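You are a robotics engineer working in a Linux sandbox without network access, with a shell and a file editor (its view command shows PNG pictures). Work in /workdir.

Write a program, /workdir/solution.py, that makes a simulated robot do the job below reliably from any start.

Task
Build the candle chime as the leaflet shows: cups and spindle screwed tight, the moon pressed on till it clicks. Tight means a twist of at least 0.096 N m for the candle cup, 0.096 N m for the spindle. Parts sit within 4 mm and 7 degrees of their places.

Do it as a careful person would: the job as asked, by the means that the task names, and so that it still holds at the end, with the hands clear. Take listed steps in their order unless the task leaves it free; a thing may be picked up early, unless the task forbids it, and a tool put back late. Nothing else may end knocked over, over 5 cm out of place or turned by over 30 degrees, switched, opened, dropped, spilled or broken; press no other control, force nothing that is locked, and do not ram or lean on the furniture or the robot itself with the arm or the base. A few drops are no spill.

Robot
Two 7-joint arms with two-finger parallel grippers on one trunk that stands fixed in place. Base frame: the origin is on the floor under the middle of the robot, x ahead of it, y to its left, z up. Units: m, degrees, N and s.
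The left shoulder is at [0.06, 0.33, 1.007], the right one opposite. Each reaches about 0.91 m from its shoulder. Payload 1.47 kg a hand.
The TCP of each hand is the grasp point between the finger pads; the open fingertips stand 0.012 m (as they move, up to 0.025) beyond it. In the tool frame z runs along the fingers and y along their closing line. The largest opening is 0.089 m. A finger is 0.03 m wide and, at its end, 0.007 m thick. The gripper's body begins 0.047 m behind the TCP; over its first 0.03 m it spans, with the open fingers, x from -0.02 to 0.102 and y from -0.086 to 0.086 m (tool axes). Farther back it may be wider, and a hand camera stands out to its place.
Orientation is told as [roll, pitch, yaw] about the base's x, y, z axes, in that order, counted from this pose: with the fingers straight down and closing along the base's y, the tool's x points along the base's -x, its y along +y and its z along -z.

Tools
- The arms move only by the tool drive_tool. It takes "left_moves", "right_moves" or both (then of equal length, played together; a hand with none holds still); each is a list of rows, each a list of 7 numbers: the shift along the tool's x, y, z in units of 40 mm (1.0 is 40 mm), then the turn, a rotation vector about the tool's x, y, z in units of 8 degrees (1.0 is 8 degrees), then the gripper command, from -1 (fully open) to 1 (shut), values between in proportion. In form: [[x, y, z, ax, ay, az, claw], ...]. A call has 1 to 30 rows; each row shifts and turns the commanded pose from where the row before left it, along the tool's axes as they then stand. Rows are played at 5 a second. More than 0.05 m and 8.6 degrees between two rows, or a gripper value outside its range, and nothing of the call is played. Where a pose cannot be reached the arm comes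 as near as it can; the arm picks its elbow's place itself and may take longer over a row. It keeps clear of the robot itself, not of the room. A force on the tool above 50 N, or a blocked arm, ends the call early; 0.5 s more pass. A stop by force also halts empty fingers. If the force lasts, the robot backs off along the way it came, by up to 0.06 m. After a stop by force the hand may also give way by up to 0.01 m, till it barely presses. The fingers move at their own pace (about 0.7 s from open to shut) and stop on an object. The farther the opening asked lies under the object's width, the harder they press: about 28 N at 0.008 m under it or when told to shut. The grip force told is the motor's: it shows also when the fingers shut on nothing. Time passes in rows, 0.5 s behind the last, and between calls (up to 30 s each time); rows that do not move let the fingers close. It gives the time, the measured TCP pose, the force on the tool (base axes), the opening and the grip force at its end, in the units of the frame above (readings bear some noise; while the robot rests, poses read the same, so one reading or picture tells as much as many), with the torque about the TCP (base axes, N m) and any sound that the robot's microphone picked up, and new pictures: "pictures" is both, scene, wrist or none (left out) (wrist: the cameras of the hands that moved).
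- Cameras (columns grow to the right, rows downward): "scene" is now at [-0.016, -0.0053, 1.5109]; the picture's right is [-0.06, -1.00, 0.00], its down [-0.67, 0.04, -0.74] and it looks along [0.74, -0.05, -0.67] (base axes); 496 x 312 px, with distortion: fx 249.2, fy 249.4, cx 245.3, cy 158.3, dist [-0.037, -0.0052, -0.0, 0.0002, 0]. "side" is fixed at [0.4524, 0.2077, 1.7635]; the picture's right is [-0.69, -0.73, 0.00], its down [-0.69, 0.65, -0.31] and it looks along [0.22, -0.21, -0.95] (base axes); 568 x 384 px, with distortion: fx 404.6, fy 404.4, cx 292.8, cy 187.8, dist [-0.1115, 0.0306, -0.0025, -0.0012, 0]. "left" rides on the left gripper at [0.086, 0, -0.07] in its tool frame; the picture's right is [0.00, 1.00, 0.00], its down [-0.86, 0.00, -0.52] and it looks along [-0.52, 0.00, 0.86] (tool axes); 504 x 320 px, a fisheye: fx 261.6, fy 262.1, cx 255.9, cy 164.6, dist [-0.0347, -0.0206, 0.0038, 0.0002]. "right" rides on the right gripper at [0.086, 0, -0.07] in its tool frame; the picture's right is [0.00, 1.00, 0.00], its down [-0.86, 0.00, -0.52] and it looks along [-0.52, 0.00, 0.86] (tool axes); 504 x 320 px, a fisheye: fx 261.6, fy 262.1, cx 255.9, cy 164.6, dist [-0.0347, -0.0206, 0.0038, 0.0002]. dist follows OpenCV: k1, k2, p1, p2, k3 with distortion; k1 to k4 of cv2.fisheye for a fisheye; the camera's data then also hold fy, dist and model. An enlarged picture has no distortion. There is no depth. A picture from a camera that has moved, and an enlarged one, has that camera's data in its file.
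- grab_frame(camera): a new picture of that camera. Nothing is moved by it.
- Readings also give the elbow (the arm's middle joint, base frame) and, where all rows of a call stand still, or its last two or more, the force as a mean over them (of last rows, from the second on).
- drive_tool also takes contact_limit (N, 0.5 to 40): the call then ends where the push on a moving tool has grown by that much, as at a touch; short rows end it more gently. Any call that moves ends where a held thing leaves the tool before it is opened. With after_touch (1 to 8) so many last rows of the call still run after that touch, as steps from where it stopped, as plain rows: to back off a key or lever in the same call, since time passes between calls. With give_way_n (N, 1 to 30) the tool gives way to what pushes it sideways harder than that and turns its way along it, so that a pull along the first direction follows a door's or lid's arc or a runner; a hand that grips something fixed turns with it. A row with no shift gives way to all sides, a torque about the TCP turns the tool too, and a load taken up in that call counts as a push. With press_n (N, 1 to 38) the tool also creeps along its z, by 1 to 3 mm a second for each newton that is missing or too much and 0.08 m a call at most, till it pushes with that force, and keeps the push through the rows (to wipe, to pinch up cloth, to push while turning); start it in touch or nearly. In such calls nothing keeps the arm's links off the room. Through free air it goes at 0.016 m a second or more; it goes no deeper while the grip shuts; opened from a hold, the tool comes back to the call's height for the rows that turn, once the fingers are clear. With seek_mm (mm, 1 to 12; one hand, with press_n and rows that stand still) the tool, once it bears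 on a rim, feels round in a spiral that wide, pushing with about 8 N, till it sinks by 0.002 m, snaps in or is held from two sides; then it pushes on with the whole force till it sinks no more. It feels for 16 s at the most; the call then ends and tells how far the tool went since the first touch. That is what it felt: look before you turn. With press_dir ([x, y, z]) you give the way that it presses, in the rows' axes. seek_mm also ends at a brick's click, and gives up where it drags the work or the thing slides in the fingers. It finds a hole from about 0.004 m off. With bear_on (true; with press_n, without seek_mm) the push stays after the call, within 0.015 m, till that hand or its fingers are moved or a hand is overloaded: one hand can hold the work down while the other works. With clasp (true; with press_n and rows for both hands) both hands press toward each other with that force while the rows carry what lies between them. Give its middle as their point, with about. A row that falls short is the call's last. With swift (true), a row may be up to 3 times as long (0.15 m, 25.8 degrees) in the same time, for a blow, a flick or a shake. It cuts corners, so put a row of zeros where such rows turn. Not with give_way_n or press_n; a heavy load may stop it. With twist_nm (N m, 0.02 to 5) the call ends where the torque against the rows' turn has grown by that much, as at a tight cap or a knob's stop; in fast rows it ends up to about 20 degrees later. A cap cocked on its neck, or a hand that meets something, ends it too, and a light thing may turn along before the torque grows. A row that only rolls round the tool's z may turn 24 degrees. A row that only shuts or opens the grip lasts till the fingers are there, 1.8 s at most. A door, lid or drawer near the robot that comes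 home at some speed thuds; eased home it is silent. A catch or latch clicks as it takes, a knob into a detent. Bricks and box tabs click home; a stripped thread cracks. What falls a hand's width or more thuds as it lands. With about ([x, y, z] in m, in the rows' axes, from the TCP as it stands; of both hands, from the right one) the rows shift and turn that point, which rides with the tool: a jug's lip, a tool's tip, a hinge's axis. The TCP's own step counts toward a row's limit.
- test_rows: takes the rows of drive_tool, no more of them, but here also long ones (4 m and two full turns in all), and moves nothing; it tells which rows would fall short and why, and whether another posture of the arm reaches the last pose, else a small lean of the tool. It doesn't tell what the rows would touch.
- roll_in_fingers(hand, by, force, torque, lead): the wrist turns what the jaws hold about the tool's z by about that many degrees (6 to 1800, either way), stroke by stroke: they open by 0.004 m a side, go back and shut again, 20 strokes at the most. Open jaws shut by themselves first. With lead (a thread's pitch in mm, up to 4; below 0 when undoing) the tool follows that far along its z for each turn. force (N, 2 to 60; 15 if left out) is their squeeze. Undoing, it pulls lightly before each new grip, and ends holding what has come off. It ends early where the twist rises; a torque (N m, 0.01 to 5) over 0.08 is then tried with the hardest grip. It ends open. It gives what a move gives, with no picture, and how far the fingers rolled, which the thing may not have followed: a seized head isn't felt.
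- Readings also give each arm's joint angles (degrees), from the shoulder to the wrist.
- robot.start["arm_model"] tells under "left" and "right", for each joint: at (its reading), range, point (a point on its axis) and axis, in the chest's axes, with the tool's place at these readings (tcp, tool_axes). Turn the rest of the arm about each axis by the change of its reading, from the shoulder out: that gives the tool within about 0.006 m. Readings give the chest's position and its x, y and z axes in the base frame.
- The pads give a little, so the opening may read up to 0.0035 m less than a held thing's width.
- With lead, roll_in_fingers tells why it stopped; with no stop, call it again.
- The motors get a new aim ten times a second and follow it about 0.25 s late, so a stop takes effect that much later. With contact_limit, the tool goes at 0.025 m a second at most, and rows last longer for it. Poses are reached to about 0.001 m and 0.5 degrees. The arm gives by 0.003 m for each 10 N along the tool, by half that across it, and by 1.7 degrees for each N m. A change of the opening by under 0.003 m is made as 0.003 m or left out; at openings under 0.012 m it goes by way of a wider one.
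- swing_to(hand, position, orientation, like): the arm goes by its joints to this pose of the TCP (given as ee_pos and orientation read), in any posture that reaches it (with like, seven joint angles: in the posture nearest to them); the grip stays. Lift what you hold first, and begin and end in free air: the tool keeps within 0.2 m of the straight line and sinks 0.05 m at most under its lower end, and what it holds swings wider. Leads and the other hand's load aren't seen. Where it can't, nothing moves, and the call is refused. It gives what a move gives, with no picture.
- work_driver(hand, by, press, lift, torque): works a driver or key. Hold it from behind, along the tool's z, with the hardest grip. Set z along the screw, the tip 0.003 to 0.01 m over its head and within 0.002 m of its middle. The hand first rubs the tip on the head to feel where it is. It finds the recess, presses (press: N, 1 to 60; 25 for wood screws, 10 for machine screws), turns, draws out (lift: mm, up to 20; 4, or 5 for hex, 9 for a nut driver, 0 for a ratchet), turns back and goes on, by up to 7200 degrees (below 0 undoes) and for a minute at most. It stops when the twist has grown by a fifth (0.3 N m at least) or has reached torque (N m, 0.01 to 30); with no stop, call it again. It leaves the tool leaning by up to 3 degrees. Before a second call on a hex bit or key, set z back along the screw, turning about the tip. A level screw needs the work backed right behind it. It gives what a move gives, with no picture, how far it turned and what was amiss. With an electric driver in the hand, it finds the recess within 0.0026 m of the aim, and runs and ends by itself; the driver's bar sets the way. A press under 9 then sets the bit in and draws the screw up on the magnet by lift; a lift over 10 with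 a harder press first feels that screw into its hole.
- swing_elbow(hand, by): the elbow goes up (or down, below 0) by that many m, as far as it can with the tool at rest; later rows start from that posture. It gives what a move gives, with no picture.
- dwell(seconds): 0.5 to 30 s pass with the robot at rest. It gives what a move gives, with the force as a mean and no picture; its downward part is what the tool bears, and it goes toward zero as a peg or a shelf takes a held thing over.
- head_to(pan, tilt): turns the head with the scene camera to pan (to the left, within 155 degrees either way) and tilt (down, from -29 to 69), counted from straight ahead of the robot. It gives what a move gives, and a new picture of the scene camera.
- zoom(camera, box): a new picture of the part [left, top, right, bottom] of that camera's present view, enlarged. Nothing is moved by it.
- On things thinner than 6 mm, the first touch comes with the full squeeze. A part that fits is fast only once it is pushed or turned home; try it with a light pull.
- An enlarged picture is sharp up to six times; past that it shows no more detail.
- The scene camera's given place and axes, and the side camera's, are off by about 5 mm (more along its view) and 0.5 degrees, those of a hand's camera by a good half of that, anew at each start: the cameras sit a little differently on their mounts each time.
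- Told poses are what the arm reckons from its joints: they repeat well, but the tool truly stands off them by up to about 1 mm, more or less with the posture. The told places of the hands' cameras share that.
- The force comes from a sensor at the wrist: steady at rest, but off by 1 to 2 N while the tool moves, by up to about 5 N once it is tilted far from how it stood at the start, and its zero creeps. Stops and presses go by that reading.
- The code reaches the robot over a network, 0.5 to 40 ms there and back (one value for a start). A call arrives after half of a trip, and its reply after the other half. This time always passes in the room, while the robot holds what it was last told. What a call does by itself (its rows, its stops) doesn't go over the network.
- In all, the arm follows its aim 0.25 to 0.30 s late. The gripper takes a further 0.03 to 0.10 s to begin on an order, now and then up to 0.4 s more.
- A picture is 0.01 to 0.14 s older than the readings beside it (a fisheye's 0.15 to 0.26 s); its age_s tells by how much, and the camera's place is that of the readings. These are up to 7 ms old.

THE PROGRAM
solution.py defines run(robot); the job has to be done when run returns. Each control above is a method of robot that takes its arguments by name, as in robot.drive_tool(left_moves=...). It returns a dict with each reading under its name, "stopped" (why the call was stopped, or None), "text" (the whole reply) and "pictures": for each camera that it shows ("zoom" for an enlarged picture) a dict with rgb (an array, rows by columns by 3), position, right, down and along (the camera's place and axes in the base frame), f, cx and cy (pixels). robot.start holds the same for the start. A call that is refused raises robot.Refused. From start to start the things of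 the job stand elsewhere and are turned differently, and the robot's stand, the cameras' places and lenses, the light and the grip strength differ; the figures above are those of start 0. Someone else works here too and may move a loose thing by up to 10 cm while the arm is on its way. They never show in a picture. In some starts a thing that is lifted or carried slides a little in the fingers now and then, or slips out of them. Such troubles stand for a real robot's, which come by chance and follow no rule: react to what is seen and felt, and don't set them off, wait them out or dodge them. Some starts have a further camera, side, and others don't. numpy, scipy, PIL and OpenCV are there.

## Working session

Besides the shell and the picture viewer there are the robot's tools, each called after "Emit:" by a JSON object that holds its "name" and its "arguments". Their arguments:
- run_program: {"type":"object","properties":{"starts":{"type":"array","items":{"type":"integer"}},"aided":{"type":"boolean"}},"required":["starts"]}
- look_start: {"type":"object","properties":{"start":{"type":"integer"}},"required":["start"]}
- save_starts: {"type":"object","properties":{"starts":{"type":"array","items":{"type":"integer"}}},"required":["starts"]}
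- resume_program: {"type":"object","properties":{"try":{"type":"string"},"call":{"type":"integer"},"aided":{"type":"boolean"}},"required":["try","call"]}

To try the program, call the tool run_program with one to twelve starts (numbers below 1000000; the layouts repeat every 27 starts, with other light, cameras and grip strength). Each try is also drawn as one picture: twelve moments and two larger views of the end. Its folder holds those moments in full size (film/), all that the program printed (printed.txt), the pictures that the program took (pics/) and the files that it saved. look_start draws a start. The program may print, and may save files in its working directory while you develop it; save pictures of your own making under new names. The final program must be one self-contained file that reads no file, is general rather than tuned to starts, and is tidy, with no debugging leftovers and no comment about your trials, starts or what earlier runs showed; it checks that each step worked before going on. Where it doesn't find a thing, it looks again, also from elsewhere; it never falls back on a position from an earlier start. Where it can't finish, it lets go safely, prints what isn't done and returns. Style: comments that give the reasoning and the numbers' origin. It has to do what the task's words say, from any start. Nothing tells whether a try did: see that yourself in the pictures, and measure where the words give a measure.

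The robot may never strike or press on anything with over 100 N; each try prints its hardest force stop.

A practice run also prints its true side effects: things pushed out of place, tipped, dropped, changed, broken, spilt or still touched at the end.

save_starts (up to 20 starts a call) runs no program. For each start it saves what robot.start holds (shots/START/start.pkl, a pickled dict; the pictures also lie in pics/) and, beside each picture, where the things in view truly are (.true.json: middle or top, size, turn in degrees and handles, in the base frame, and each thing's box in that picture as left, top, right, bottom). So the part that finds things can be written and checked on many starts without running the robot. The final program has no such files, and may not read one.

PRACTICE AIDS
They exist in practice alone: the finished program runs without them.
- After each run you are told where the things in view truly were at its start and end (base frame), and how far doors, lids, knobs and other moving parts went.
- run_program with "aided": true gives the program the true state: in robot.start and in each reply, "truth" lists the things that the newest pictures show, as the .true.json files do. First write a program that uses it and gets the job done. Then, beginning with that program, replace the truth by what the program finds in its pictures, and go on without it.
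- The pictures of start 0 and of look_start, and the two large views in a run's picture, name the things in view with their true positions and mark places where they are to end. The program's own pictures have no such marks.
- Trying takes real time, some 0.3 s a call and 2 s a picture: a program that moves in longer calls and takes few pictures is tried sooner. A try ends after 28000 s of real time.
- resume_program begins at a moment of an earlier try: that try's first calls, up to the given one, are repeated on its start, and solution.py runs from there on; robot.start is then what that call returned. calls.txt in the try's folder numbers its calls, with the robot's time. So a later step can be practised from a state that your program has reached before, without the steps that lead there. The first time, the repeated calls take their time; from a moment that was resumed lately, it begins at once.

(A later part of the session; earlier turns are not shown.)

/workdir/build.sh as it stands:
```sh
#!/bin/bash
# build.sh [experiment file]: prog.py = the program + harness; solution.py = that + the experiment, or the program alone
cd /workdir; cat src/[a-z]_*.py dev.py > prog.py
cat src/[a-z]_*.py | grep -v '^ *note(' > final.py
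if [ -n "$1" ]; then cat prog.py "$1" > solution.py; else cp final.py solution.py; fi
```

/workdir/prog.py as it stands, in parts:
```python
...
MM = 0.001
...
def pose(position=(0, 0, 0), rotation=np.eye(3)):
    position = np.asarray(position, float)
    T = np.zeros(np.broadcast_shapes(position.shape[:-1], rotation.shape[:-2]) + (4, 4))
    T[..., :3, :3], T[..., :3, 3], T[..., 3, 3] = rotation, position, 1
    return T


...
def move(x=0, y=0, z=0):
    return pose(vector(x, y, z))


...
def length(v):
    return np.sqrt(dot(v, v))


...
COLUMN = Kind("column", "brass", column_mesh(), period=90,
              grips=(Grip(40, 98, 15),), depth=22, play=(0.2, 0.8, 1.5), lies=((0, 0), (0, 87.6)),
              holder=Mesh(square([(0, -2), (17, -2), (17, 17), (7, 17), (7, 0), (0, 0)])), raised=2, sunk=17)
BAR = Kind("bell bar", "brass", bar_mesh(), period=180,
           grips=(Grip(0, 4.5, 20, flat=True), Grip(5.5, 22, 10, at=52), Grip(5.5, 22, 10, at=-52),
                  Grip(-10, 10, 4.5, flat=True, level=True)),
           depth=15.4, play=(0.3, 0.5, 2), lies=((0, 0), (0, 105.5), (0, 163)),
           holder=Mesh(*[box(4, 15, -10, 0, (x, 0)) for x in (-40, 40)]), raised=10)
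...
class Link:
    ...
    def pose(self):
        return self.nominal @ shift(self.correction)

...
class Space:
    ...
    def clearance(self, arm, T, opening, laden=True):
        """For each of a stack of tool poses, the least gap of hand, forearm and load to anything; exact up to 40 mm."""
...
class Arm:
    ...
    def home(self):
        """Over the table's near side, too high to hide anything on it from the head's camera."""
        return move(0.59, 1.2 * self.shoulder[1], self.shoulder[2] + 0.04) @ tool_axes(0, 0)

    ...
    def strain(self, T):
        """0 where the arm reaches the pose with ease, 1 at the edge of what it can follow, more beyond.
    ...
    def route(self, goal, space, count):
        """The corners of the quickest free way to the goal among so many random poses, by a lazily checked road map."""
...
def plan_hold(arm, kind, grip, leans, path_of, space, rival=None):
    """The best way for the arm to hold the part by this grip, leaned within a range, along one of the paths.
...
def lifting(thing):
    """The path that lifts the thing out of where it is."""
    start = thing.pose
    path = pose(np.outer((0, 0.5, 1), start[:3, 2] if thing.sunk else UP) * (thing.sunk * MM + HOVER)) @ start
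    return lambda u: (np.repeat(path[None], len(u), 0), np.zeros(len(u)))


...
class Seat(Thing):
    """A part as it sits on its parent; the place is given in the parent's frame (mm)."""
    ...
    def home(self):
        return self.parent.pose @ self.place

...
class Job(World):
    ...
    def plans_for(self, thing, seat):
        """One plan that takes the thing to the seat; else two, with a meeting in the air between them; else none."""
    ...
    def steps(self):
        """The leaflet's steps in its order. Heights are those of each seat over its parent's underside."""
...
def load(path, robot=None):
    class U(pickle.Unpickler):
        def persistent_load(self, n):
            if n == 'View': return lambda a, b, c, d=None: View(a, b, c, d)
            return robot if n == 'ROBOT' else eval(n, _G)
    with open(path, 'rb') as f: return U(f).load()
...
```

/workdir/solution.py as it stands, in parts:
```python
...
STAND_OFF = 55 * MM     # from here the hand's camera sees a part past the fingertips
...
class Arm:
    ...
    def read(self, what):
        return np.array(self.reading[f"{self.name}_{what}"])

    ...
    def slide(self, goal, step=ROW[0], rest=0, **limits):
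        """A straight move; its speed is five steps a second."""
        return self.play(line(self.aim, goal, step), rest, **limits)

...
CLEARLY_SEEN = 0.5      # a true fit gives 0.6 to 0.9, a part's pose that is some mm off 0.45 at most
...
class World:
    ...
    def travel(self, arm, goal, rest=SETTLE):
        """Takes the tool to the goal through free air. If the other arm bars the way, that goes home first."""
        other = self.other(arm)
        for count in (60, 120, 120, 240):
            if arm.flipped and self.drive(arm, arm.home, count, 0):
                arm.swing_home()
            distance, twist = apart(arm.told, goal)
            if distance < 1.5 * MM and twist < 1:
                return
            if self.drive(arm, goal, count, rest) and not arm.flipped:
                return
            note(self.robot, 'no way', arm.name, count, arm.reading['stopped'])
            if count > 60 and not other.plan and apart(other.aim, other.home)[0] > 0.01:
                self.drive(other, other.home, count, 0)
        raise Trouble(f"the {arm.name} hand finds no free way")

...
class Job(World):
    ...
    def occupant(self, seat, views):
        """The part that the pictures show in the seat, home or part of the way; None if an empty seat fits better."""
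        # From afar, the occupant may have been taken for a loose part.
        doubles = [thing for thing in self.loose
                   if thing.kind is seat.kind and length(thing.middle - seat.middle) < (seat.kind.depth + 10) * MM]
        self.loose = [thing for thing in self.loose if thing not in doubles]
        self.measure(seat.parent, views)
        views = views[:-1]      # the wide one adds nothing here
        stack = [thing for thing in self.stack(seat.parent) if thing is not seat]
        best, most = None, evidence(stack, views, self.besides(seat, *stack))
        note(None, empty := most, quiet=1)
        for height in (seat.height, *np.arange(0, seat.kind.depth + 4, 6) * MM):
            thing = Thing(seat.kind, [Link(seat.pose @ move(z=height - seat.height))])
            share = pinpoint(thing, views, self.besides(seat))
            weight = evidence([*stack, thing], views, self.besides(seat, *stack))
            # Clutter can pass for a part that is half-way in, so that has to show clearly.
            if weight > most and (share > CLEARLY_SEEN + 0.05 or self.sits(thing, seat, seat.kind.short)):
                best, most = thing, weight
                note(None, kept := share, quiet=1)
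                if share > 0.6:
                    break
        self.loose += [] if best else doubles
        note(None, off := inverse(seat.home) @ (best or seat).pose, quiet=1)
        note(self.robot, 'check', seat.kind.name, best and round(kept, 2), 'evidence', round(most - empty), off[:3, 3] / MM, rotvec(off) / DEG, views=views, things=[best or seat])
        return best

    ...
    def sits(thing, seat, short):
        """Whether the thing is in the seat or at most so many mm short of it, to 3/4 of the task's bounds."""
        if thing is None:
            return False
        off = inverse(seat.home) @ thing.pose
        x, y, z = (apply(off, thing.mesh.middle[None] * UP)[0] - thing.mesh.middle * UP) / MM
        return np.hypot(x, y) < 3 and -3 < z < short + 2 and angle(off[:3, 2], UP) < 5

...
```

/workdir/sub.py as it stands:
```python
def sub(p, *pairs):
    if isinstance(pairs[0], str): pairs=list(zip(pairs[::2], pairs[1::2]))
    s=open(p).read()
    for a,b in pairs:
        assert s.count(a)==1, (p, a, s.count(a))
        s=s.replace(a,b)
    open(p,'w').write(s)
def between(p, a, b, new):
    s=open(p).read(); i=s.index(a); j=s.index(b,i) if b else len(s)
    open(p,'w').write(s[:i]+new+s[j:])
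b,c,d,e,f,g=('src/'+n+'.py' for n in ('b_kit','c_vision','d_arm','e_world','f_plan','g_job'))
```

```bash
cd /workdir && cat > u10.py <<'EOF'
from prog import *
import prog, time, sys
for name in sys.argv[1:]:
    job, views, things = load(name); job.robot=None; prog.JOB=job
    thing = things[0]
    print('=====', name, thing.kind.name, thing.middle/MM, thing.pose[:3,2])
    seat = [s[1] for s in job.steps() if s[1].kind is thing.kind][0]
    if thing.kind is BAR:
        col=[t for t in job.built if t.kind is COLUMN][0]
        seat = Seat(BAR, col, z=119.6, turned_by=90)
    t=time.time()
    plans = job.plans_for(thing, seat)
    print(len(plans), [p.cost for p in plans], 'time', round(time.time()-t,1))
EOF
python u10.py runs/033_start57/m0512.pk runs/033_start57/m0573.pk runs/033_start57/m0625.pk 2>&1 | cut -c1-200
```

```text
===== runs/033_start57/m0512.pk bell bar [791.61 -52.97 755.59] [-0.96  0.04 -0.27]
## plan bell bar right w 4.5 cost 4.3 lean 178 head [-92. 120.] centre [27.9  9.   2.2] op 18
1 [np.float64(4.274327579727577)] time 57.7
===== runs/033_start57/m0573.pk bell bar [796.69 -96.68 755.78] [-0.96 -0.09 -0.27]
## plan bell bar
## plan bell bar
## plan bell bar
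## plan bell bar
## plan bell bar
## plan bell bar
## plan bell bar
## plan bell bar
## plan bell bar
0 [] time 103.1
===== runs/033_start57/m0625.pk bell bar [ 797.63 -105.05  756.57] [-0.96 -0.12 -0.26]
## plan bell bar
## plan bell bar
## plan bell bar
## plan bell bar
## plan bell bar
## plan bell bar
## plan bell bar
## plan bell bar
## plan bell bar
0 [] time 99.7
```

```bash
cd /workdir && ls runs/033_start57/v05*.jpg; cat > u11.py <<'EOF'
from prog import *
import prog, time, sys
job, views, things = load('runs/033_start57/m0573.pk'); job.robot=None; prog.JOB=job
thing = things[0]
for t in job.things:
    if length((t.middle-thing.middle)[:2])<0.2: print(t.kind and t.kind.name, t.middle/MM)
print(len(job.clutter), job.clutter[length((job.clutter-thing.middle)[:,:2])<0.15][::4]/MM)
space = job.space([thing.middle], without=[thing])
for arm in job.arms:
  for leans in ((170,220),(220,275),(105,170)):
    p = plan_hold(arm, BAR, BAR.grips[3], leans, lifting(thing), space)
    T = p.path[0]@p.hold
    print(arm.name, leans, round(p.cost,1), T[:3,3]/MM, T[:3,2], 'strain', arm.strain(p.tools).round(2), 'clear', (space.clearance(arm, p.tools, p.opening)/MM).round(1))
EOF
python u11.py
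```

```text
runs/033_start57/v0510_check.jpg
runs/033_start57/v0510_measure.jpg
runs/033_start57/v0512_refind.jpg
runs/033_start57/v0543_check.jpg
runs/033_start57/v0543_measure.jpg
runs/033_start57/v0545_refind.jpg
runs/033_start57/v0549_refind.jpg
runs/033_start57/v0573_refind.jpg
runs/033_start57/v0596_refind.jpg
base [691.69 -40.27 764.58]
cup [735.47   1.29 773.58]
cup [733.22 -83.98 773.23]
cup [650.26   3.53 773.3 ]
cup [647.76 -81.74 772.76]
column [691.86 -40.73 824.29]
None [836.94 -39.78 754.62]
star carrier [ 752.12 -237.85  769.45]
moon [ 666.75 -239.77  754.87]
bell bar [796.69 -96.68 755.78]
1044 []
left (170, 220) 21.1 [800.36 -64.07 786.42] [ 0.27 -0.62 -0.74] strain [1.71 1.69 1.67 1.08 1.07] clear [ 5.   9.2 12.9  9.4 12.4]
left (220, 275) 20.9 [800.24 -62.64 786.41] [ 0.26 -0.67 -0.7 ] strain [1.67 1.65 1.63 1.06 1.04] clear [ 4.9  7.7 11.3  9.4 13.5]
left (105, 170) 21.6 [800.9  -69.6  786.31] [ 0.27 -0.59 -0.76] strain [1.8  1.78 1.76 1.16 1.15] clear [ 4.1  7.7 13.2  9.4  7.4]
right (170, 220) 12.7 [ 803.45 -105.    788.58] [ 0.24  0.31 -0.92] strain [1.11 1.11 1.11 0.74 0.76] clear [ 7.4 14.9 20.3 30.1 40.7]
right (220, 275) 15.9 [ 804.05 -103.59  786.06] [ 0.15  0.66 -0.74] strain [1.38 1.37 1.35 1.08 1.08] clear [ 4.6 12.1 19.6 34.8 41.7]
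right (105, 170) 12.7 [ 803.66 -107.79  788.75] [ 0.24  0.31 -0.92] strain [1.1  1.1  1.1  0.73 0.76] clear [ 7.6 15.1 20.9 30.4 40.8]
```

```bash
cd /workdir && python u7.py 2>&1 | head -30; cat > u12.py <<'EOF'
from prog import *
import prog, glob
job, steps = load(sorted(glob.glob('runs/033_start63/c*_526.pk'))[-1]); job.robot=None; prog.JOB=job
arm = job.arms[1]
a0=arm.aim
for d in (0, .03,.055,.11):
    arm.aim = a0 @ move(z=-d)
    sp = job.space([arm.aim[:3,3], arm.home[:3,3]], arm)
    print(d, arm.strain(arm.aim), sp.clearance(arm, arm.aim[None], arm.width), [arm.route(arm.home, sp, 120) is not None for _ in range(3)])
EOF
python u12.py; grep -n "##" runs/033_start63/log.txt | sed -n '/fit bell bar/,$p' | head -40 | cut -c1-190
```

```text
0 0 clear [-12.4] [1.7] strain [1.48]
0 -0.02 clear [-11.1] [2.8] strain [0.98]
0 -0.05 clear [-13.1] [1.5] strain [0.25]
0.01 0 clear [-12.2] [3.1] strain [1.49]
0.01 -0.02 clear [-11.9] [3.1] strain [1.]
0.01 -0.05 clear [-13.2] [1.8] strain [0.26]
0.02 0 clear [-11.] [3.2] strain [1.51]
0.02 -0.02 clear [-12.4] [3.4] strain [1.02]
0.02 -0.05 clear [-3.6] [5.7] strain [0.28]
0.04 0 clear [-2.5] [12.] strain [1.55]
0.04 -0.02 clear [1.2] [10.4] strain [1.06]
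0.04 -0.05 clear [12.1] [14.4] strain [0.33]
0.08 0 clear [33.8] [54.7] strain [1.69]
0.08 -0.02 clear [30.5] [53.] strain [1.21]
0.08 -0.05 clear [17.7] [31.] strain [0.48]
[[ 0.99  0.04  0.16  0.81]
 [ 0.05 -1.   -0.02 -0.21]
 [ 0.16  0.03 -0.99  0.8 ]
 [ 0.    0.    0.    1.  ]] [[-0.12 -0.95  0.27  0.79]
 [ 0.99 -0.12  0.04 -0.16]
 [-0.    0.27  0.96  0.77]
 [ 0.    0.    0.    1.  ]]
0.0017221603 [ 0.8  -0.21  0.77]
0.08538698 [ 0.69 -0.14  0.88]
-0.012368846 [ 0.79 -0.11  0.79]
0 1.4768360062674513 [-0.01] [False, False, False]
0.03 1.4147800859485942 [-0.01] [True, True, True]
0.055 1.3897178433118107 [0.01] [True, True, True]
0.11 1.420323906702603 [0.06] [True, True, True]
604:## ======== fit bell bar t 992.8 wall 1268
608:## recognise bell bar 167 [-0.01  0.    1.  ] 166 [-0.01  0.    1.  ]
609:## refind bell bar 0.79 [ 837.24 -139.58  775.33] tilt 0.3 yaw 90
610:## plan bell bar right w 10 cost 2.0 lean 22 head [6. 5.] centre [-52.    0.   17.5] op 22
615:## refind bell bar 0.82 [ 836.98 -139.78  775.75] tilt 0.3 yaw 90
623:## TROUBLE DROP bell bar at [ 790. -185.  880.] tilt 39
646:## measure   {'base': (0.79, 675), 'colu': (0.71, 493)} base [ 691.08 -140.54  748.73] -0.7 ('lean', array([-0. , -0.1])) obs [array([-0.2,  1.9, -2. ])]
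647:## check bell bar 0.45 evidence 11 [ 2.05  6.29 17.36] [-5.04  0.28  7.55]
650:## recognise bell bar 114 [ 0.06 -0.08  1.  ] 64 [ 0.08 -0.1   0.99]
651:## refind bell bar 0.68 [ 789.23 -159.8   753.26] tilt 5.2 yaw 97
652:## plan bell bar
653:## plan bell bar
654:## plan bell bar
655:## plan bell bar
656:## plan bell bar
657:## plan bell bar
658:## plan bell bar
659:## plan bell bar right w 20 cost 1.3 lean 9 head [-83.  89.] centre [10.   0.   4.1] op 36
664:## refind bell bar 0.23 [ 683.3  -139.81  907.  ] tilt 1.7 yaw 68
665:## TROUBLE the bell bar is no longer where it was seen
685:## measure   {'base': (0.83, 814), 'colu': (0.77, 757)} base [ 691.67 -139.92  749.08] -1.2 ('lean', array([-0. , -0.1])) obs [array([ 0.1,  0.6, -0.9])]
686:## check bell bar None evidence 0 [0. 0. 0.] [0. 0. 0.]
689:## recognise bell bar 127 [ 0.07 -0.1   0.99] 133 [ 0.05 -0.03  1.  ]
690:## refind bell bar 0.76 [ 789.68 -161.17  764.45] tilt 6.5 yaw 96
691:## plan bell bar right w 10 cost 3.2 lean 21 head [ -5. -13.] centre [-52.    0.   16.7] op 23
696:## refind bell bar 0.63 [ 790.99 -165.73  772.28] tilt 5.2 yaw 97
697:## plan bell bar right w 10 cost 5.0 lean -25 head [-132. -140.] centre [-52.    0.   17.3] op 24
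698:## plan bell bar
699:## plan bell bar
700:## plan bell bar right w 10 cost 5.7 lean 17 head [35. 35.] centre [52.   0.  18.3] op 19
701:## plan bell bar left w 10 cost 0.6 lean 70 head [0. 0.] centre [-52.    0.   15.6] op 26
702:## plan bell bar
703:## plan bell bar right w 10 cost 4.9 lean 29 head [47. 47.] centre [-52.    0.   17.6] op 26
704:## plan bell bar left w 10 cost 0.3 lean 33 head [-4. -4.] centre [52.   0.  15.8] op 22
705:## plan bell bar
712:## refind bell bar 0.54 [ 791.2  -163.8   771.94] tilt 7.5 yaw 97
713:## plan bell bar right w 10 cost 1.6 lean 25 head [ 2. -6.] centre [-52.    0.   16.3] op 24
717:## refind bell bar 0.63 [ 792.81 -163.5   770.28] tilt 15.8 yaw 97
723:## no way right 60 None
724:## no way right 120 None
```

```bash
cd /workdir && python - <<'EOF'
from sub import *
sub(e, '''        """Takes the tool to the goal through free air. If the other arm bars the way, that goes home first."""
        other = self.other(arm)
        for count in (60, 120, 120, 240):
''', '''        """Takes the tool to the goal through free air.

        While no way is found, the search gets wider, the other arm goes home, and at last the tool feels its way back.
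        """
        other = self.other(arm)
        for count in (60, 120, 180, 240):
            if count == 240:
                arm.slide(arm.aim @ move(z=-STAND_OFF), 5 * MM, contact_limit=3)
''')
EOF
./build.sh; awk 'length>120 {print FILENAME": "FNR}' solution.py; wc -l solution.py; grep -n "note\|quiet\|DEBUG\|open(\|pickle\|truth\|JOB" solution.py; python -m pyflakes solution.py 2>&1 | head; sed -n 1,216p src/c_vision.py
```

```text
2447 solution.py
python3.13: No module named pyflakes


# -------------------------------------------------------------------- vision

# Steps in colour are taken as a share of the brightness, so that an edge is as strong in the shade as in the light.
DARK = 25           # added to all levels, or the grain in black would count as edges
SPREAD = {"mat": 0.04, "table": 0.04, "wood": 0.05, "silver": 0.06, "wax": 0.09, "brass": 0.12}     # of each chroma
FAINT_EDGE = 0.04   # the share per pixel at which an edge counts half: four times the grain


class Link:
    """A rigid transform: its nominal value and a correction that pictures can find."""

    def __init__(self, nominal):
        self.nominal, self.correction = nominal, np.zeros(6)

    @property
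    def pose(self):
        return self.nominal @ shift(self.correction)

    def accept(self):
        """Takes the corrected value as the nominal one."""
        self.nominal, self.correction = self.pose, np.zeros(6)


def leeway(mm=0, degrees=0):
    """How uncertain a link is along and about its three axes."""
    return np.r_[np.broadcast_to(mm, 3) * MM, np.broadcast_to(degrees, 3) * DEG]


class Chain:
    """Something placed by links in series, which it may share with other things."""

    def pose_with(self, changes):
        T = np.eye(4)
        for link in self.links:
            T = T @ link.nominal @ shift(link.correction + changes.get(link, 0))
        return T

    @property
    def pose(self):
        return self.pose_with({})

    def twists(self, link):
        """How the link's six corrections move the world: columns of (velocity at the origin, rotation)."""
        T = np.eye(4)
        for each in self.links[:self.links.index(link)]:
            T = T @ each.pose
        R, pivot = (T @ link.nominal)[:3, :3], (T @ link.pose)[:3, 3]
        return np.block([[R, np.cross(pivot, R.T).T], [np.zeros((3, 3)), R]])


class Thing(Chain):
    def __init__(self, kind, links, mesh=None):
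        self.kind, self.links, self.mesh = kind, links, mesh or kind.mesh
        self.sunk = 0           # mm that it must rise along its axis to be out of what it stands in or on

    @property
    def middle(self):
        return apply(self.pose, self.mesh.middle[None])[0]

    @property
    def skin(self):
        return apply(self.pose, self.mesh.skin)

    @property
    def triangles(self):
        return apply(self.pose, self.mesh.triangles)


def camera_pose(picture):
    axes = np.c_[picture["right"], picture["down"], picture["along"]]
    return pose(picture["position"], Rotation.from_matrix(axes).as_matrix())


def sample(image, pixels):
    """The image's values at the pixels; zero outside it."""
    # OpenCV takes a table of pixels with under 32767 rows and columns.
    count = pixels.size // 2
    table = np.resize(pixels.astype(np.float32), (count // 256 + 1, 256, 2))
    values = cv2.remap(image, table, None, cv2.INTER_LINEAR).reshape((-1,) + image.shape[2:])
    return values[:count].reshape(pixels.shape[:-1] + image.shape[2:])


class View(Chain):
    """An enlarged (so undistorted) picture. Its links: where the hand or head stood, then those of the camera."""

    def __init__(self, picture, links, screens, palette):
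        self.links, self.palette = links, palette
        self.rgb, self.f, self.centre = picture["rgb"], picture["f"], np.array([picture["cx"], picture["cy"]])
        self.image = cv2.GaussianBlur(self.rgb.astype(np.float32) + DARK, (0, 0), 1.0)
        self.free, self.fields = np.ones(self.rgb.shape[:2], np.float32), {}
        self.update()
        self.screens = screens[length(screens.mean(1) - self.eye) > 0.04]   # the hands, but not this camera's housing

    def update(self):
        T = self.pose
        self.eye, self.axes = T[:3, 3], T[:3, :3]

    def pixels(self, points):
        q = (points - self.eye) @ self.axes
        return q[..., :2] / np.maximum(q[..., 2:], MM) * self.f + self.centre

    def rays(self, pixels):
        return np.c_[(pixels - self.centre) / self.f, np.ones(len(pixels))] @ self.axes.T

    def shows(self, pixels, border=3):
        return ((pixels > border) & (pixels < np.array(self.rgb.shape[1::-1]) - 1 - border)).all(-1)

    def hidden(self, points, triangles):
        """Which points lie behind a triangle, by more than the 0.6 mm that a surface hides its own outline."""
        rays, corners = unit(points - self.eye), triangles - self.eye
        normals = np.cross(corners[:, 1] - corners[:, 0], corners[:, 2] - corners[:, 0])
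        offsets = dot(normals, corners[:, 0])
        seen, spots = self.pixels(triangles), self.pixels(points)
        use = (offsets < 0) & (seen.max(1) >= spots.min(0)).all(1) & (seen.min(1) <= spots.max(0)).all(1)
        corners, normals, offsets = corners[use], normals[use], offsets[use]
        within = np.ones((len(rays), len(corners)), bool)
        for k in range(3):
            within &= rays @ unit(np.cross(corners[:, k], corners[:, k - 1])).T > -1e-7
        i, j = np.nonzero(within)
        slope = np.minimum(dot(rays[i], normals[j]), -1e-15)
        behind = length(points[i] - self.eye) - offsets[j] / slope
        covered = (behind > 0.6 * MM) & (behind * -slope > 0.05 * MM * length(normals[j]))
        return np.isin(np.arange(len(rays)), i[covered])

    def outline(self, mesh, T, screens, most):
        """Indices of edge pieces that this view should show, evenly spread over the picture."""
        i = mesh.edges_from(apply(inverse(T), self.eye[None])[0])
        points = apply(T, mesh.points[i])
        pixels = self.pixels(points)
        run = np.cumsum(length(self.pixels(points + mesh.along[i] @ T[:3, :3].T) - pixels) * self.shows(pixels))
        if len(run) == 0 or run[-1] < 10:
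            return i[:0]
        k = np.unique(np.searchsorted(run, np.arange(1, run[-1], max(2, run[-1] / most))))
        return i[k] if screens is None else i[k[~self.hidden(points[k], screens)]]

    def screens_of(self, things):
        return np.concatenate([self.screens, *(thing.triangles for thing in things)])

    @cached_property
    def chroma(self):
        """Log of red over green and of green over blue: the same in light and shade, and shifted as one by a cast."""
        return -np.diff(np.log(self.image), axis=2)

    @cached_property
    def paint(self):
        """For each colour of the palette, and for "other", how likely each pixel is of it."""
        fits = {name: np.exp(-0.5 * (length(self.chroma - colour) / SPREAD[name]) ** 2)
                for name, colour in self.palette.items()}
        fits["other"] = np.full(self.free.shape, 0.01)      # it wins from three spreads off every known colour
        return {name: (fit / sum(fits.values())).astype(np.float32) for name, fit in fits.items()}

    def painted(self, colour, points):
        """How likely the picture shows the colour at the points; where it shows them not, an even guess."""
        pixels = self.pixels(points)
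        return 0.4 + sample(self.free, pixels) * (sample(self.paint[colour], pixels) - 0.4)

    @cached_property
    def edges(self):
        """The picture's edges as thin lines, with their direction as a doubled angle."""
        dx, dy = (cv2.Sobel(self.image, cv2.CV_32F, *d, scale=1 / 8) / self.image for d in ((1, 0), (0, 1)))
        doubled = ((dx + 1j * dy) ** 2).sum(2)
        strength, across = np.abs(doubled), np.exp(0.5j * np.angle(doubled))
        here, step = np.indices(strength.shape)[::-1].transpose(1, 2, 0), np.dstack([across.real, across.imag])
        ridge = (strength >= sample(strength, here + step)) & (strength > sample(strength, here - step))
        return np.dstack([doubled.real, doubled.imag]) * (ridge / (strength + FAINT_EDGE ** 2))[..., None]

    def field(self, blur):
        """The unexplained edges, spread by the blur, and where the picture is still unexplained."""
        if blur not in self.fields:
            spread = cv2.GaussianBlur(self.edges * self.free[..., None], (0, 0), blur) * blur * 2.5
            self.fields[blur] = np.dstack([spread, self.free]).astype(np.float32)
        return self.fields[blur]

    def explain(self, triangles):
        """Blanks these triangles, and 3 pixels round them for the blur of their edges."""
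        covered = np.zeros(self.free.shape, np.uint8)
        for corners in self.pixels(triangles[((triangles - self.eye) @ self.axes[:, 2] > 0.01).all(1)]):
            cv2.fillConvexPoly(covered, np.rint(corners).astype(np.int32), 1)
        self.free, self.fields = self.free * (1 - cv2.dilate(covered, np.ones((7, 7), np.uint8))), {}

    def agreement(self, mesh, pieces, T, blur):
        """Per piece, how well the picture has an edge there that runs its way.

        That is 1 at best and about 0 on clutter; a piece that is out of sight counts a little over clutter.
        """
        pixels = self.pixels(apply(T, mesh.points[pieces]))
        x, y = np.moveaxis(unit(self.pixels(apply(T, mesh.points[pieces] + mesh.along[pieces])) - pixels), -1, 0)
        found = sample(self.field(blur), pixels)
        return np.clip((y * y - x * x) * found[..., 0] - 2 * x * y * found[..., 1], -0.3, 1) + 0.1 * (1 - found[..., 2])

    def edges_across(self, pixels, normals, reach):
        """Along each normal: the places of the steps in colour, and their strengths from 0 to 1."""
        k = np.arange(-reach - 2, reach + 3)
        path, along = pixels[:, None] + normals[:, None] * k[:, None], normals[:, None] @ [[0, -1], [1, 0]]
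        colour = sum(sample(self.image, path + side * along) for side in (-2, 0, 2)) / 3
        # A step and its two neighbours are divided by the same brightness, lest the peak slide to the dark side.
        change, level = (colour[:, 2:] - colour[:, :-2]) / 2, np.maximum(colour[:, 2:-2], DARK)
        before, at, after = (length(step / level) for step in (change[:, :-2], change[:, 1:-1], change[:, 2:]))
        peak = (at > before) & (at >= after) & self.shows(path[:, 2:-2], 4)
        places = k[2:-2] + peak * (before - after) / np.minimum(2 * (before - 2 * at + after), -1e-9)
        return places, peak * at ** 2 / (at ** 2 + FAINT_EDGE ** 2)


class Camera(Chain):
    def __init__(self, robot, name, stand):
        self.robot, self.name, self.lens = robot, name, robot.start["pictures"][name]
        # The error of the mount comes first, so that it turns about the TCP.
        self.mount, self.palette = Link(np.eye(4)), {}
        self.links = [self.mount, Link(inverse(stand) @ camera_pose(self.lens))]

    def shoot(self, stand, points, screens):
        """An enlarged picture that takes in the points. The lens's distortion is small enough for a margin to cover."""
        q = apply(inverse(stand.pose @ self.pose), points)
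        off_axis = np.minimum(angle(q, UP), 80) * DEG
```

```bash
cd /workdir && python - <<'EOF'
from sub import *
sub(g, '''            # Clutter can pass for a part that is half-way in, so that has to show clearly.
            if weight > most and (share > CLEARLY_SEEN + 0.05 or self.sits(thing, seat, seat.kind.short)):
''', '''            # Clutter can pass for a part that is half-way in, so such a one has to show clearly.
            if weight > most and (share > CLEARLY_SEEN or self.sits(thing, seat, seat.kind.short)):
''')
EOF
./build.sh; cat > lint.py <<'EOF'
import dis, builtins, types, ast, re, collections
src=open('solution.py').read(); code=compile(src,'solution.py','exec'); G={}; exec(code,G)
def walk(c):
    for i in dis.get_instructions(c):
        if i.opname in('LOAD_GLOBAL',) and i.argval not in G and not hasattr(builtins,i.argval): print('undefined',i.argval,c.co_name)
    for k in c.co_consts:
        if isinstance(k,types.CodeType): walk(k)
walk(code)
tree=ast.parse(src)
words=collections.Counter(n.id for n in ast.walk(tree) if isinstance(n,ast.Name) and isinstance(n.ctx,ast.Load))+collections.Counter(n.attr for n in ast.walk(tree) if isinstance(n,ast.Attribute) and isinstance(n.ctx,ast.Load))
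for n in ast.walk(tree):
    if isinstance(n,(ast.FunctionDef,ast.ClassDef)) and not words[n.name]: print('unused def',n.name)
    if isinstance(n,ast.Attribute) and isinstance(n.ctx,ast.Store) and not words[n.attr]: print('unused attr',n.attr)
    if isinstance(n,ast.FunctionDef):
        loads={m.id for m in ast.walk(n) if isinstance(m,ast.Name) and isinstance(m.ctx,ast.Load)}
        for m in ast.walk(n):
            if isinstance(m,ast.Name) and isinstance(m.ctx,ast.Store) and m.id not in loads and m.id!='_': print('unused local',m.id,n.name)
        for a in n.args.args:
            if a.arg not in loads and a.arg not in('self','_'): print('unused arg',a.arg,n.name)
for n in tree.body:
    if isinstance(n,ast.Assign):
        for m in ast.walk(n):
            if isinstance(m,ast.Name) and isinstance(m.ctx,ast.Store) and not words[m.id]: print('unused global',m.id)
print('max line',max(map(len,src.split('\n'))), len(src.split('\n')))
EOF
python lint.py; grep -n -i "start [0-9]\|trial\|earlier run\|tried\b" solution.py
```

```text
unused arg T wish
unused arg T wish
max line 120 2448
153:        trial = np.clip(parents + size * (high - low) * RANDOM.normal(size=size.shape), low, high)
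154:        best, costs = np.vstack([best, trial]), np.r_[costs, cost(trial, costs[-1])]
784:    """The step between the turns that are tried: it moves the part's ends by 6 mm, twice the blur of a guess."""
826:    A match counts less where a closer look has refuted one before. Once one is sure, no other rest is tried.
1774:        self.parent, self.place, self.tried = parent, move(x * MM, y * MM, z * MM) @ turn(z=turned_by), False
2182:        seat.tried, sights = True, []
2198:        thing = self.inspect(seat) if seat.tried else None
```

```bash
cd /workdir && cp -r src src_v10 && cp solution.py final_v10.py && md5sum solution.py
```

```text
d4653fdce8e2b950ba538c653052a813  solution.py
```

Emit:
{"name": "run_program", "arguments": {"starts": [14,15,16,17]}}

```text
start 14: the program ran to its end; ended at 2246 s after 1023 calls; force stops 0; side effects: none; picture: runs/034_start14/film.png
truly, at the start (base frame, m): chime candle middle [0.587, 0.39, 0.798], turned -90.0 degrees; chime candle middle [0.637, 0.39, 0.798], turned -90.0 degrees; chime candle middle [0.687, 0.39, 0.798], turned -90.0 degrees; chime candle middle [0.737, 0.39, 0.798], turned -90.0 degrees; chime column middle [0.667, 0.32, 0.819], turned -90.0 degrees; bell bar middle [0.837, 0.06, 0.776], turned -90.0 degrees; dome bell middle [0.586, 0.201, 0.757], turned 79.0 degrees; dome bell middle [0.515, 0.168, 0.748], turned 58.0 degrees; star carrier middle [0.782, -0.155, 0.769], turned -90.0 degrees; star striker middle [0.582, -0.275, 0.8], turned -105.0 degrees; star striker middle [0.642, -0.275, 0.8], turned -85.0 degrees; star striker middle [0.702, -0.275, 0.8], turned -65.0 degrees; vane wheel middle [0.792, 0.3, 0.771], turned -90.0 degrees; candle cup middle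 [0.819, 0.398, 0.764], turned 131.0 degrees; candle cup middle [0.507, 0.227, 0.753], turned 95.0 degrees; candle cup middle [0.542, -0.075, 0.764], turned -101.0 degrees
truly, at the end (base frame, m): chime candle middle [0.736, 0.103, 0.818], turned 102.0 degrees; chime candle middle [0.735, 0.016, 0.818], turned -119.0 degrees; chime candle middle [0.649, 0.103, 0.818], turned -98.0 degrees; chime candle middle [0.649, 0.017, 0.818], turned -64.0 degrees; chime column middle [0.692, 0.06, 0.825], turned 180.0 degrees; bell bar middle [0.692, 0.06, 0.894], turned -90.0 degrees; dome bell middle [0.693, 0.008, 0.893], turned 73.0 degrees; dome bell middle [0.693, 0.111, 0.893], turned -173.0 degrees; star carrier middle [0.711, 0.06, 0.962], turned -91.0 degrees; star striker middle [0.77, 0.058, 0.95], turned -92.0 degrees; star striker middle [0.654, 0.129, 0.95], turned 90.0 degrees; star striker middle [0.651, -0.007, 0.95], turned 85.0 degrees; vane wheel middle [0.692, 0.059, 0.981], turned -136.0 degrees; candle cup middle [0.649, 0.103, 0.773], turned 63.0 degrees; candle cup middle [0.735, 0.103, 0.773], turned -101.0 degrees; candle cup middle [0.735, 0.017, 0.773], turned -168.0 degrees
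the chime is built

start 15: the program ran to its end; ended at 2133 s after 1012 calls; force stops 0; side effects: none; picture: runs/034_start15/film.png
truly, at the start (base frame, m): chime candle middle [0.587, 0.29, 0.798], turned -90.0 degrees; chime candle middle [0.637, 0.29, 0.798], turned -90.0 degrees; chime candle middle [0.687, 0.29, 0.798], turned -90.0 degrees; chime candle middle [0.737, 0.29, 0.798], turned -90.0 degrees; chime column middle [0.667, 0.22, 0.819], turned -90.0 degrees; bell bar middle [0.837, -0.04, 0.776], turned -90.0 degrees; dome bell middle [0.771, 0.094, 0.757], turned -70.0 degrees; dome bell middle [0.656, -0.188, 0.757], turned -117.0 degrees; star carrier middle [0.782, -0.255, 0.769], turned -90.0 degrees; star striker middle [0.582, -0.375, 0.8], turned -105.0 degrees; star striker middle [0.642, -0.375, 0.8], turned -85.0 degrees; star striker middle [0.702, -0.375, 0.8], turned -65.0 degrees; vane wheel middle [0.792, 0.2, 0.771], turned -90.0 degrees; candle cup middle [0.596, 0.416, 0.755], turned -147.0 degrees; candle cup middle [0.707, 0.163, 0.764], turned -166.0 degrees; candle cup middle [0.527, -0.368, 0.755], turned 176.0 degrees
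truly, at the end (base frame, m): chime candle middle [0.735, 0.002, 0.818], turned 100.0 degrees; chime candle middle [0.735, -0.083, 0.818], turned -70.0 degrees; chime candle middle [0.649, 0.002, 0.818], turned -84.0 degrees; chime candle middle [0.649, -0.083, 0.818], turned -139.0 degrees; chime column middle [0.692, -0.04, 0.825], turned 0.0 degrees; bell bar middle [0.692, -0.04, 0.894], turned -91.0 degrees; dome bell middle [0.692, 0.013, 0.893], turned -88.0 degrees; dome bell middle [0.691, -0.092, 0.893], turned -169.0 degrees; star carrier middle [0.683, -0.023, 0.962], turned 29.0 degrees; star striker middle [0.769, -0.041, 0.95], turned -92.0 degrees; star striker middle [0.655, 0.028, 0.95], turned 89.0 degrees; star striker middle [0.652, -0.106, 0.95], turned 89.0 degrees; vane wheel middle [0.692, -0.04, 0.981], turned -136.0 degrees; candle cup middle [0.649, -0.083, 0.773], turned 131.0 degrees; candle cup middle [0.735, 0.003, 0.773], turned 112.0 degrees; candle cup middle [0.649, 0.003, 0.773], turned 50.0 degrees
the chime is built

start 16: the program ran to its end; ended at 2007 s after 852 calls; force stops 0; side effects: chime bell1 on the floor; picture: runs/034_start16/film.png
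truly, at the start (base frame, m): chime candle middle [0.587, 0.29, 0.798], turned -90.0 degrees; chime candle middle [0.637, 0.29, 0.798], turned -90.0 degrees; chime candle middle [0.687, 0.29, 0.798], turned -90.0 degrees; chime candle middle [0.737, 0.29, 0.798], turned -90.0 degrees; chime column middle [0.667, 0.22, 0.819], turned -90.0 degrees; bell bar middle [0.837, -0.04, 0.776], turned -90.0 degrees; dome bell middle [0.791, 0.099, 0.757], turned 95.0 degrees; dome bell middle [0.524, -0.041, 0.754], turned -89.0 degrees; star carrier middle [0.782, -0.255, 0.769], turned -90.0 degrees; star striker middle [0.582, -0.375, 0.8], turned -105.0 degrees; star striker middle [0.642, -0.375, 0.8], turned -85.0 degrees; star striker middle [0.702, -0.375, 0.8], turned -65.0 degrees; vane wheel middle [0.792, 0.2, 0.771], turned -90.0 degrees; candle cup middle [0.568, 0.403, 0.755], turned 139.0 degrees; candle cup middle [0.577, 0.118, 0.764], turned -123.0 degrees; candle cup middle [0.682, -0.173, 0.764], turned -141.0 degrees
truly, at the end (base frame, m): chime candle middle [0.734, 0.002, 0.818], turned 111.0 degrees; chime candle middle [0.734, -0.084, 0.818], turned -69.0 degrees; chime candle middle [0.649, 0.003, 0.818], turned -106.0 degrees; chime candle middle [0.648, -0.083, 0.818], turned -54.0 degrees; chime column middle [0.691, -0.041, 0.825], turned 0.0 degrees; bell bar middle [0.691, -0.041, 0.894], turned -92.0 degrees; dome bell middle [0.69, -0.092, 0.892], turned 166.0 degrees; dome bell middle [-0.23, -0.511, 0.008], turned 109.0 degrees; star carrier middle [0.782, -0.255, 0.769], turned -90.0 degrees; star striker middle [0.582, -0.375, 0.8], turned -105.0 degrees; star striker middle [0.642, -0.375, 0.8], turned -85.0 degrees; star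 striker middle [0.702, -0.375, 0.8], turned -65.0 degrees; vane wheel middle [0.792, 0.2, 0.771], turned -90.0 degrees; candle cup middle [0.648, -0.083, 0.773], turned 29.0 degrees; candle cup middle [0.649, 0.003, 0.773], turned -139.0 degrees; candle cup middle [0.735, 0.002, 0.773], turned -64.0 degrees
trouble: the spindle has left the fingers
trouble: the bell has left the fingers
trouble: the bell is no longer where it was seen
trouble: the bell is no longer where it was seen
trouble: the bell is no longer where it was seen
trouble: the bell is no longer where it was seen
trouble: the bell is no longer where it was seen
trouble: the bell is no longer where it was seen
trouble: the bell is no longer where it was seen
trouble: the bell is no longer where it was seen
not done: fit the bell, fit the star carrier, align the star carrier, fit the striker, fit the striker, fit the striker, arrange the star carrier, fit the vane wheel, align the vane wheel, fit the moon, align the moon, press the moon, arrange the star carrier, align the star carrier, align the vane wheel, straighten the moon

start 17: the program ran to its end; ended at 2233 s after 1066 calls; force stops 0; side effects: none; picture: runs/034_start17/film.png
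truly, at the start (base frame, m): chime candle middle [0.587, 0.29, 0.798], turned -90.0 degrees; chime candle middle [0.637, 0.29, 0.798], turned -90.0 degrees; chime candle middle [0.687, 0.29, 0.798], turned -90.0 degrees; chime candle middle [0.737, 0.29, 0.798], turned -90.0 degrees; chime column middle [0.667, 0.22, 0.819], turned -90.0 degrees; bell bar middle [0.837, -0.04, 0.776], turned -90.0 degrees; dome bell middle [0.603, 0.104, 0.757], turned -19.0 degrees; dome bell middle [0.525, 0.051, 0.754], turned -18.0 degrees; star carrier middle [0.782, -0.255, 0.769], turned -90.0 degrees; star striker middle [0.582, -0.375, 0.8], turned -105.0 degrees; star striker middle [0.642, -0.375, 0.8], turned -85.0 degrees; vane wheel middle [0.792, 0.2, 0.771], turned -90.0 degrees; candle cup middle [0.679, 0.381, 0.755], turned -136.0 degrees; candle cup middle [0.679, 0.095, 0.764], turned -23.0 degrees; candle cup middle [0.553, -0.295, 0.764], turned -30.0 degrees; candle cup middle [0.682, -0.234, 0.764], turned 65.0 degrees
truly, at the end (base frame, m): chime candle middle [0.733, 0.001, 0.818], turned 114.0 degrees; chime candle middle [0.732, -0.085, 0.818], turned -139.0 degrees; chime candle middle [0.647, 0.002, 0.818], turned -95.0 degrees; chime candle middle [0.646, -0.083, 0.818], turned -79.0 degrees; chime column middle [0.69, -0.041, 0.825], turned 179.0 degrees; bell bar middle [0.69, -0.041, 0.894], turned -92.0 degrees; dome bell middle [0.692, 0.011, 0.893], turned -155.0 degrees; dome bell middle [0.688, -0.093, 0.893], turned -115.0 degrees; star carrier middle [0.681, -0.024, 0.962], turned 28.0 degrees; star striker middle [0.768, -0.043, 0.95], turned -93.0 degrees; star striker middle [0.654, 0.027, 0.95], turned 88.0 degrees; star striker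 middle [0.649, -0.107, 0.95], turned 87.0 degrees; vane wheel middle [0.69, -0.041, 0.981], turned -135.0 degrees; candle cup middle [0.646, -0.083, 0.773], turned 143.0 degrees; candle cup middle [0.733, 0.002, 0.773], turned -73.0 degrees; candle cup middle [0.647, 0.003, 0.773], turned -136.0 degrees
trouble: the striker has left the fingers
the chime is built
```

View /workdir/runs/034_start16/film.png

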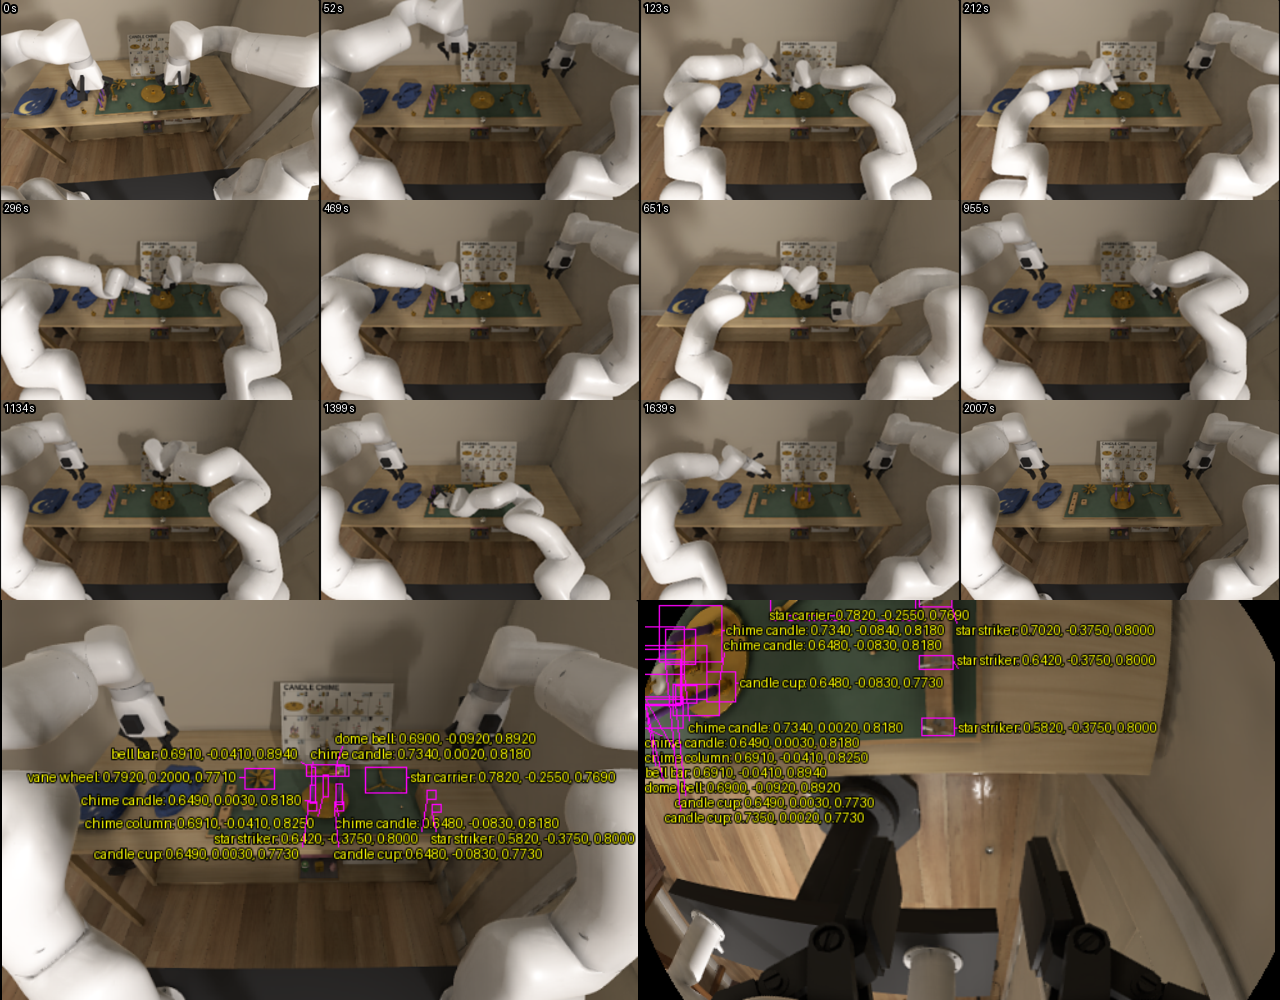

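```bash
cd /workdir; ls runs/034_start16 | head; ls runs/034_start16/pics | wc -l; wc -l runs/034_start16/calls.txt; head -c 1500 runs/034_start16/calls.txt; grep -n -i "left the\|stopp\|thud\|slip" runs/034_start16/calls.txt | cut -c1-250 | tail -20
```

```text
calls.txt
film
film.png
pics
printed.txt
solution.py
520
852 runs/034_start16/calls.txt
1 0.8 s drive_tool
2 4.5 s swing_to
3 5.3 s drive_tool
4 8.9 s swing_to
5 10.0 s head_to
6 10.0 s zoom
7 10.8 s zoom
8 14.8 s drive_tool
9 14.8 s zoom
10 14.8 s zoom
11 19.2 s drive_tool
12 19.2 s zoom
13 23.3 s drive_tool
14 23.3 s zoom
15 27.2 s drive_tool
16 30.8 s drive_tool
17 30.9 s zoom
18 30.9 s zoom
19 35.0 s drive_tool
20 35.1 s zoom
21 39.1 s drive_tool
22 40.4 s swing_elbow
23 41.5 s drive_tool
24 41.6 s zoom
25 45.5 s drive_tool
26 46.6 s drive_tool
27 46.7 s zoom
28 46.7 s zoom
29 46.8 s zoom
30 48.9 s drive_tool
31 49.0 s zoom
32 51.5 s drive_tool
33 51.6 s zoom
34 54.1 s drive_tool
35 56.2 s drive_tool
36 56.3 s zoom
37 59.0 s drive_tool
38 59.1 s zoom
39 61.1 s drive_tool
40 94.5 s drive_tool
41 94.6 s zoom
42 99.5 s drive_tool
43 102.4 s drive_tool
44 102.4 s zoom
45 103.7 s drive_tool
46 106.7 s drive_tool
47 108.2 s drive_tool
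48 109.4 s drive_tool
49 113.9 s drive_tool
50 119.5 s drive_tool
51 119.5 s zoom
52 119.5 s zoom
53 119.6 s zoom
54 122.8 s drive_tool
55 122.8 s zoom
56 122.9 s zoom
57 122.9 s zoom
58 125.2 s drive_tool
59 127.7 s drive_tool
60 130.5 s drive_tool
61 130.6 s zoom
62 130.6 s zoom
63 130.7 s zoom
64 147.7 s drive_tool
65 149.1 s drive_tool
66 153.4 s drive_tool
67 153.4 s zoom
68 153.5 s zoom
69 154.6 s drive_tool
70 157.6 s drive_tool
71 158.8 s drive_tool
72 160.0 s drive_tool
73 163.0 s drive_tool
74 166.0 s drive_tool
75 169.2 s drive_tool
76 172.4 s drive_tool
77 175.4 s drive_tool
78 178.5 s drive_tool
79 181.6 s drive_tool
80 
```

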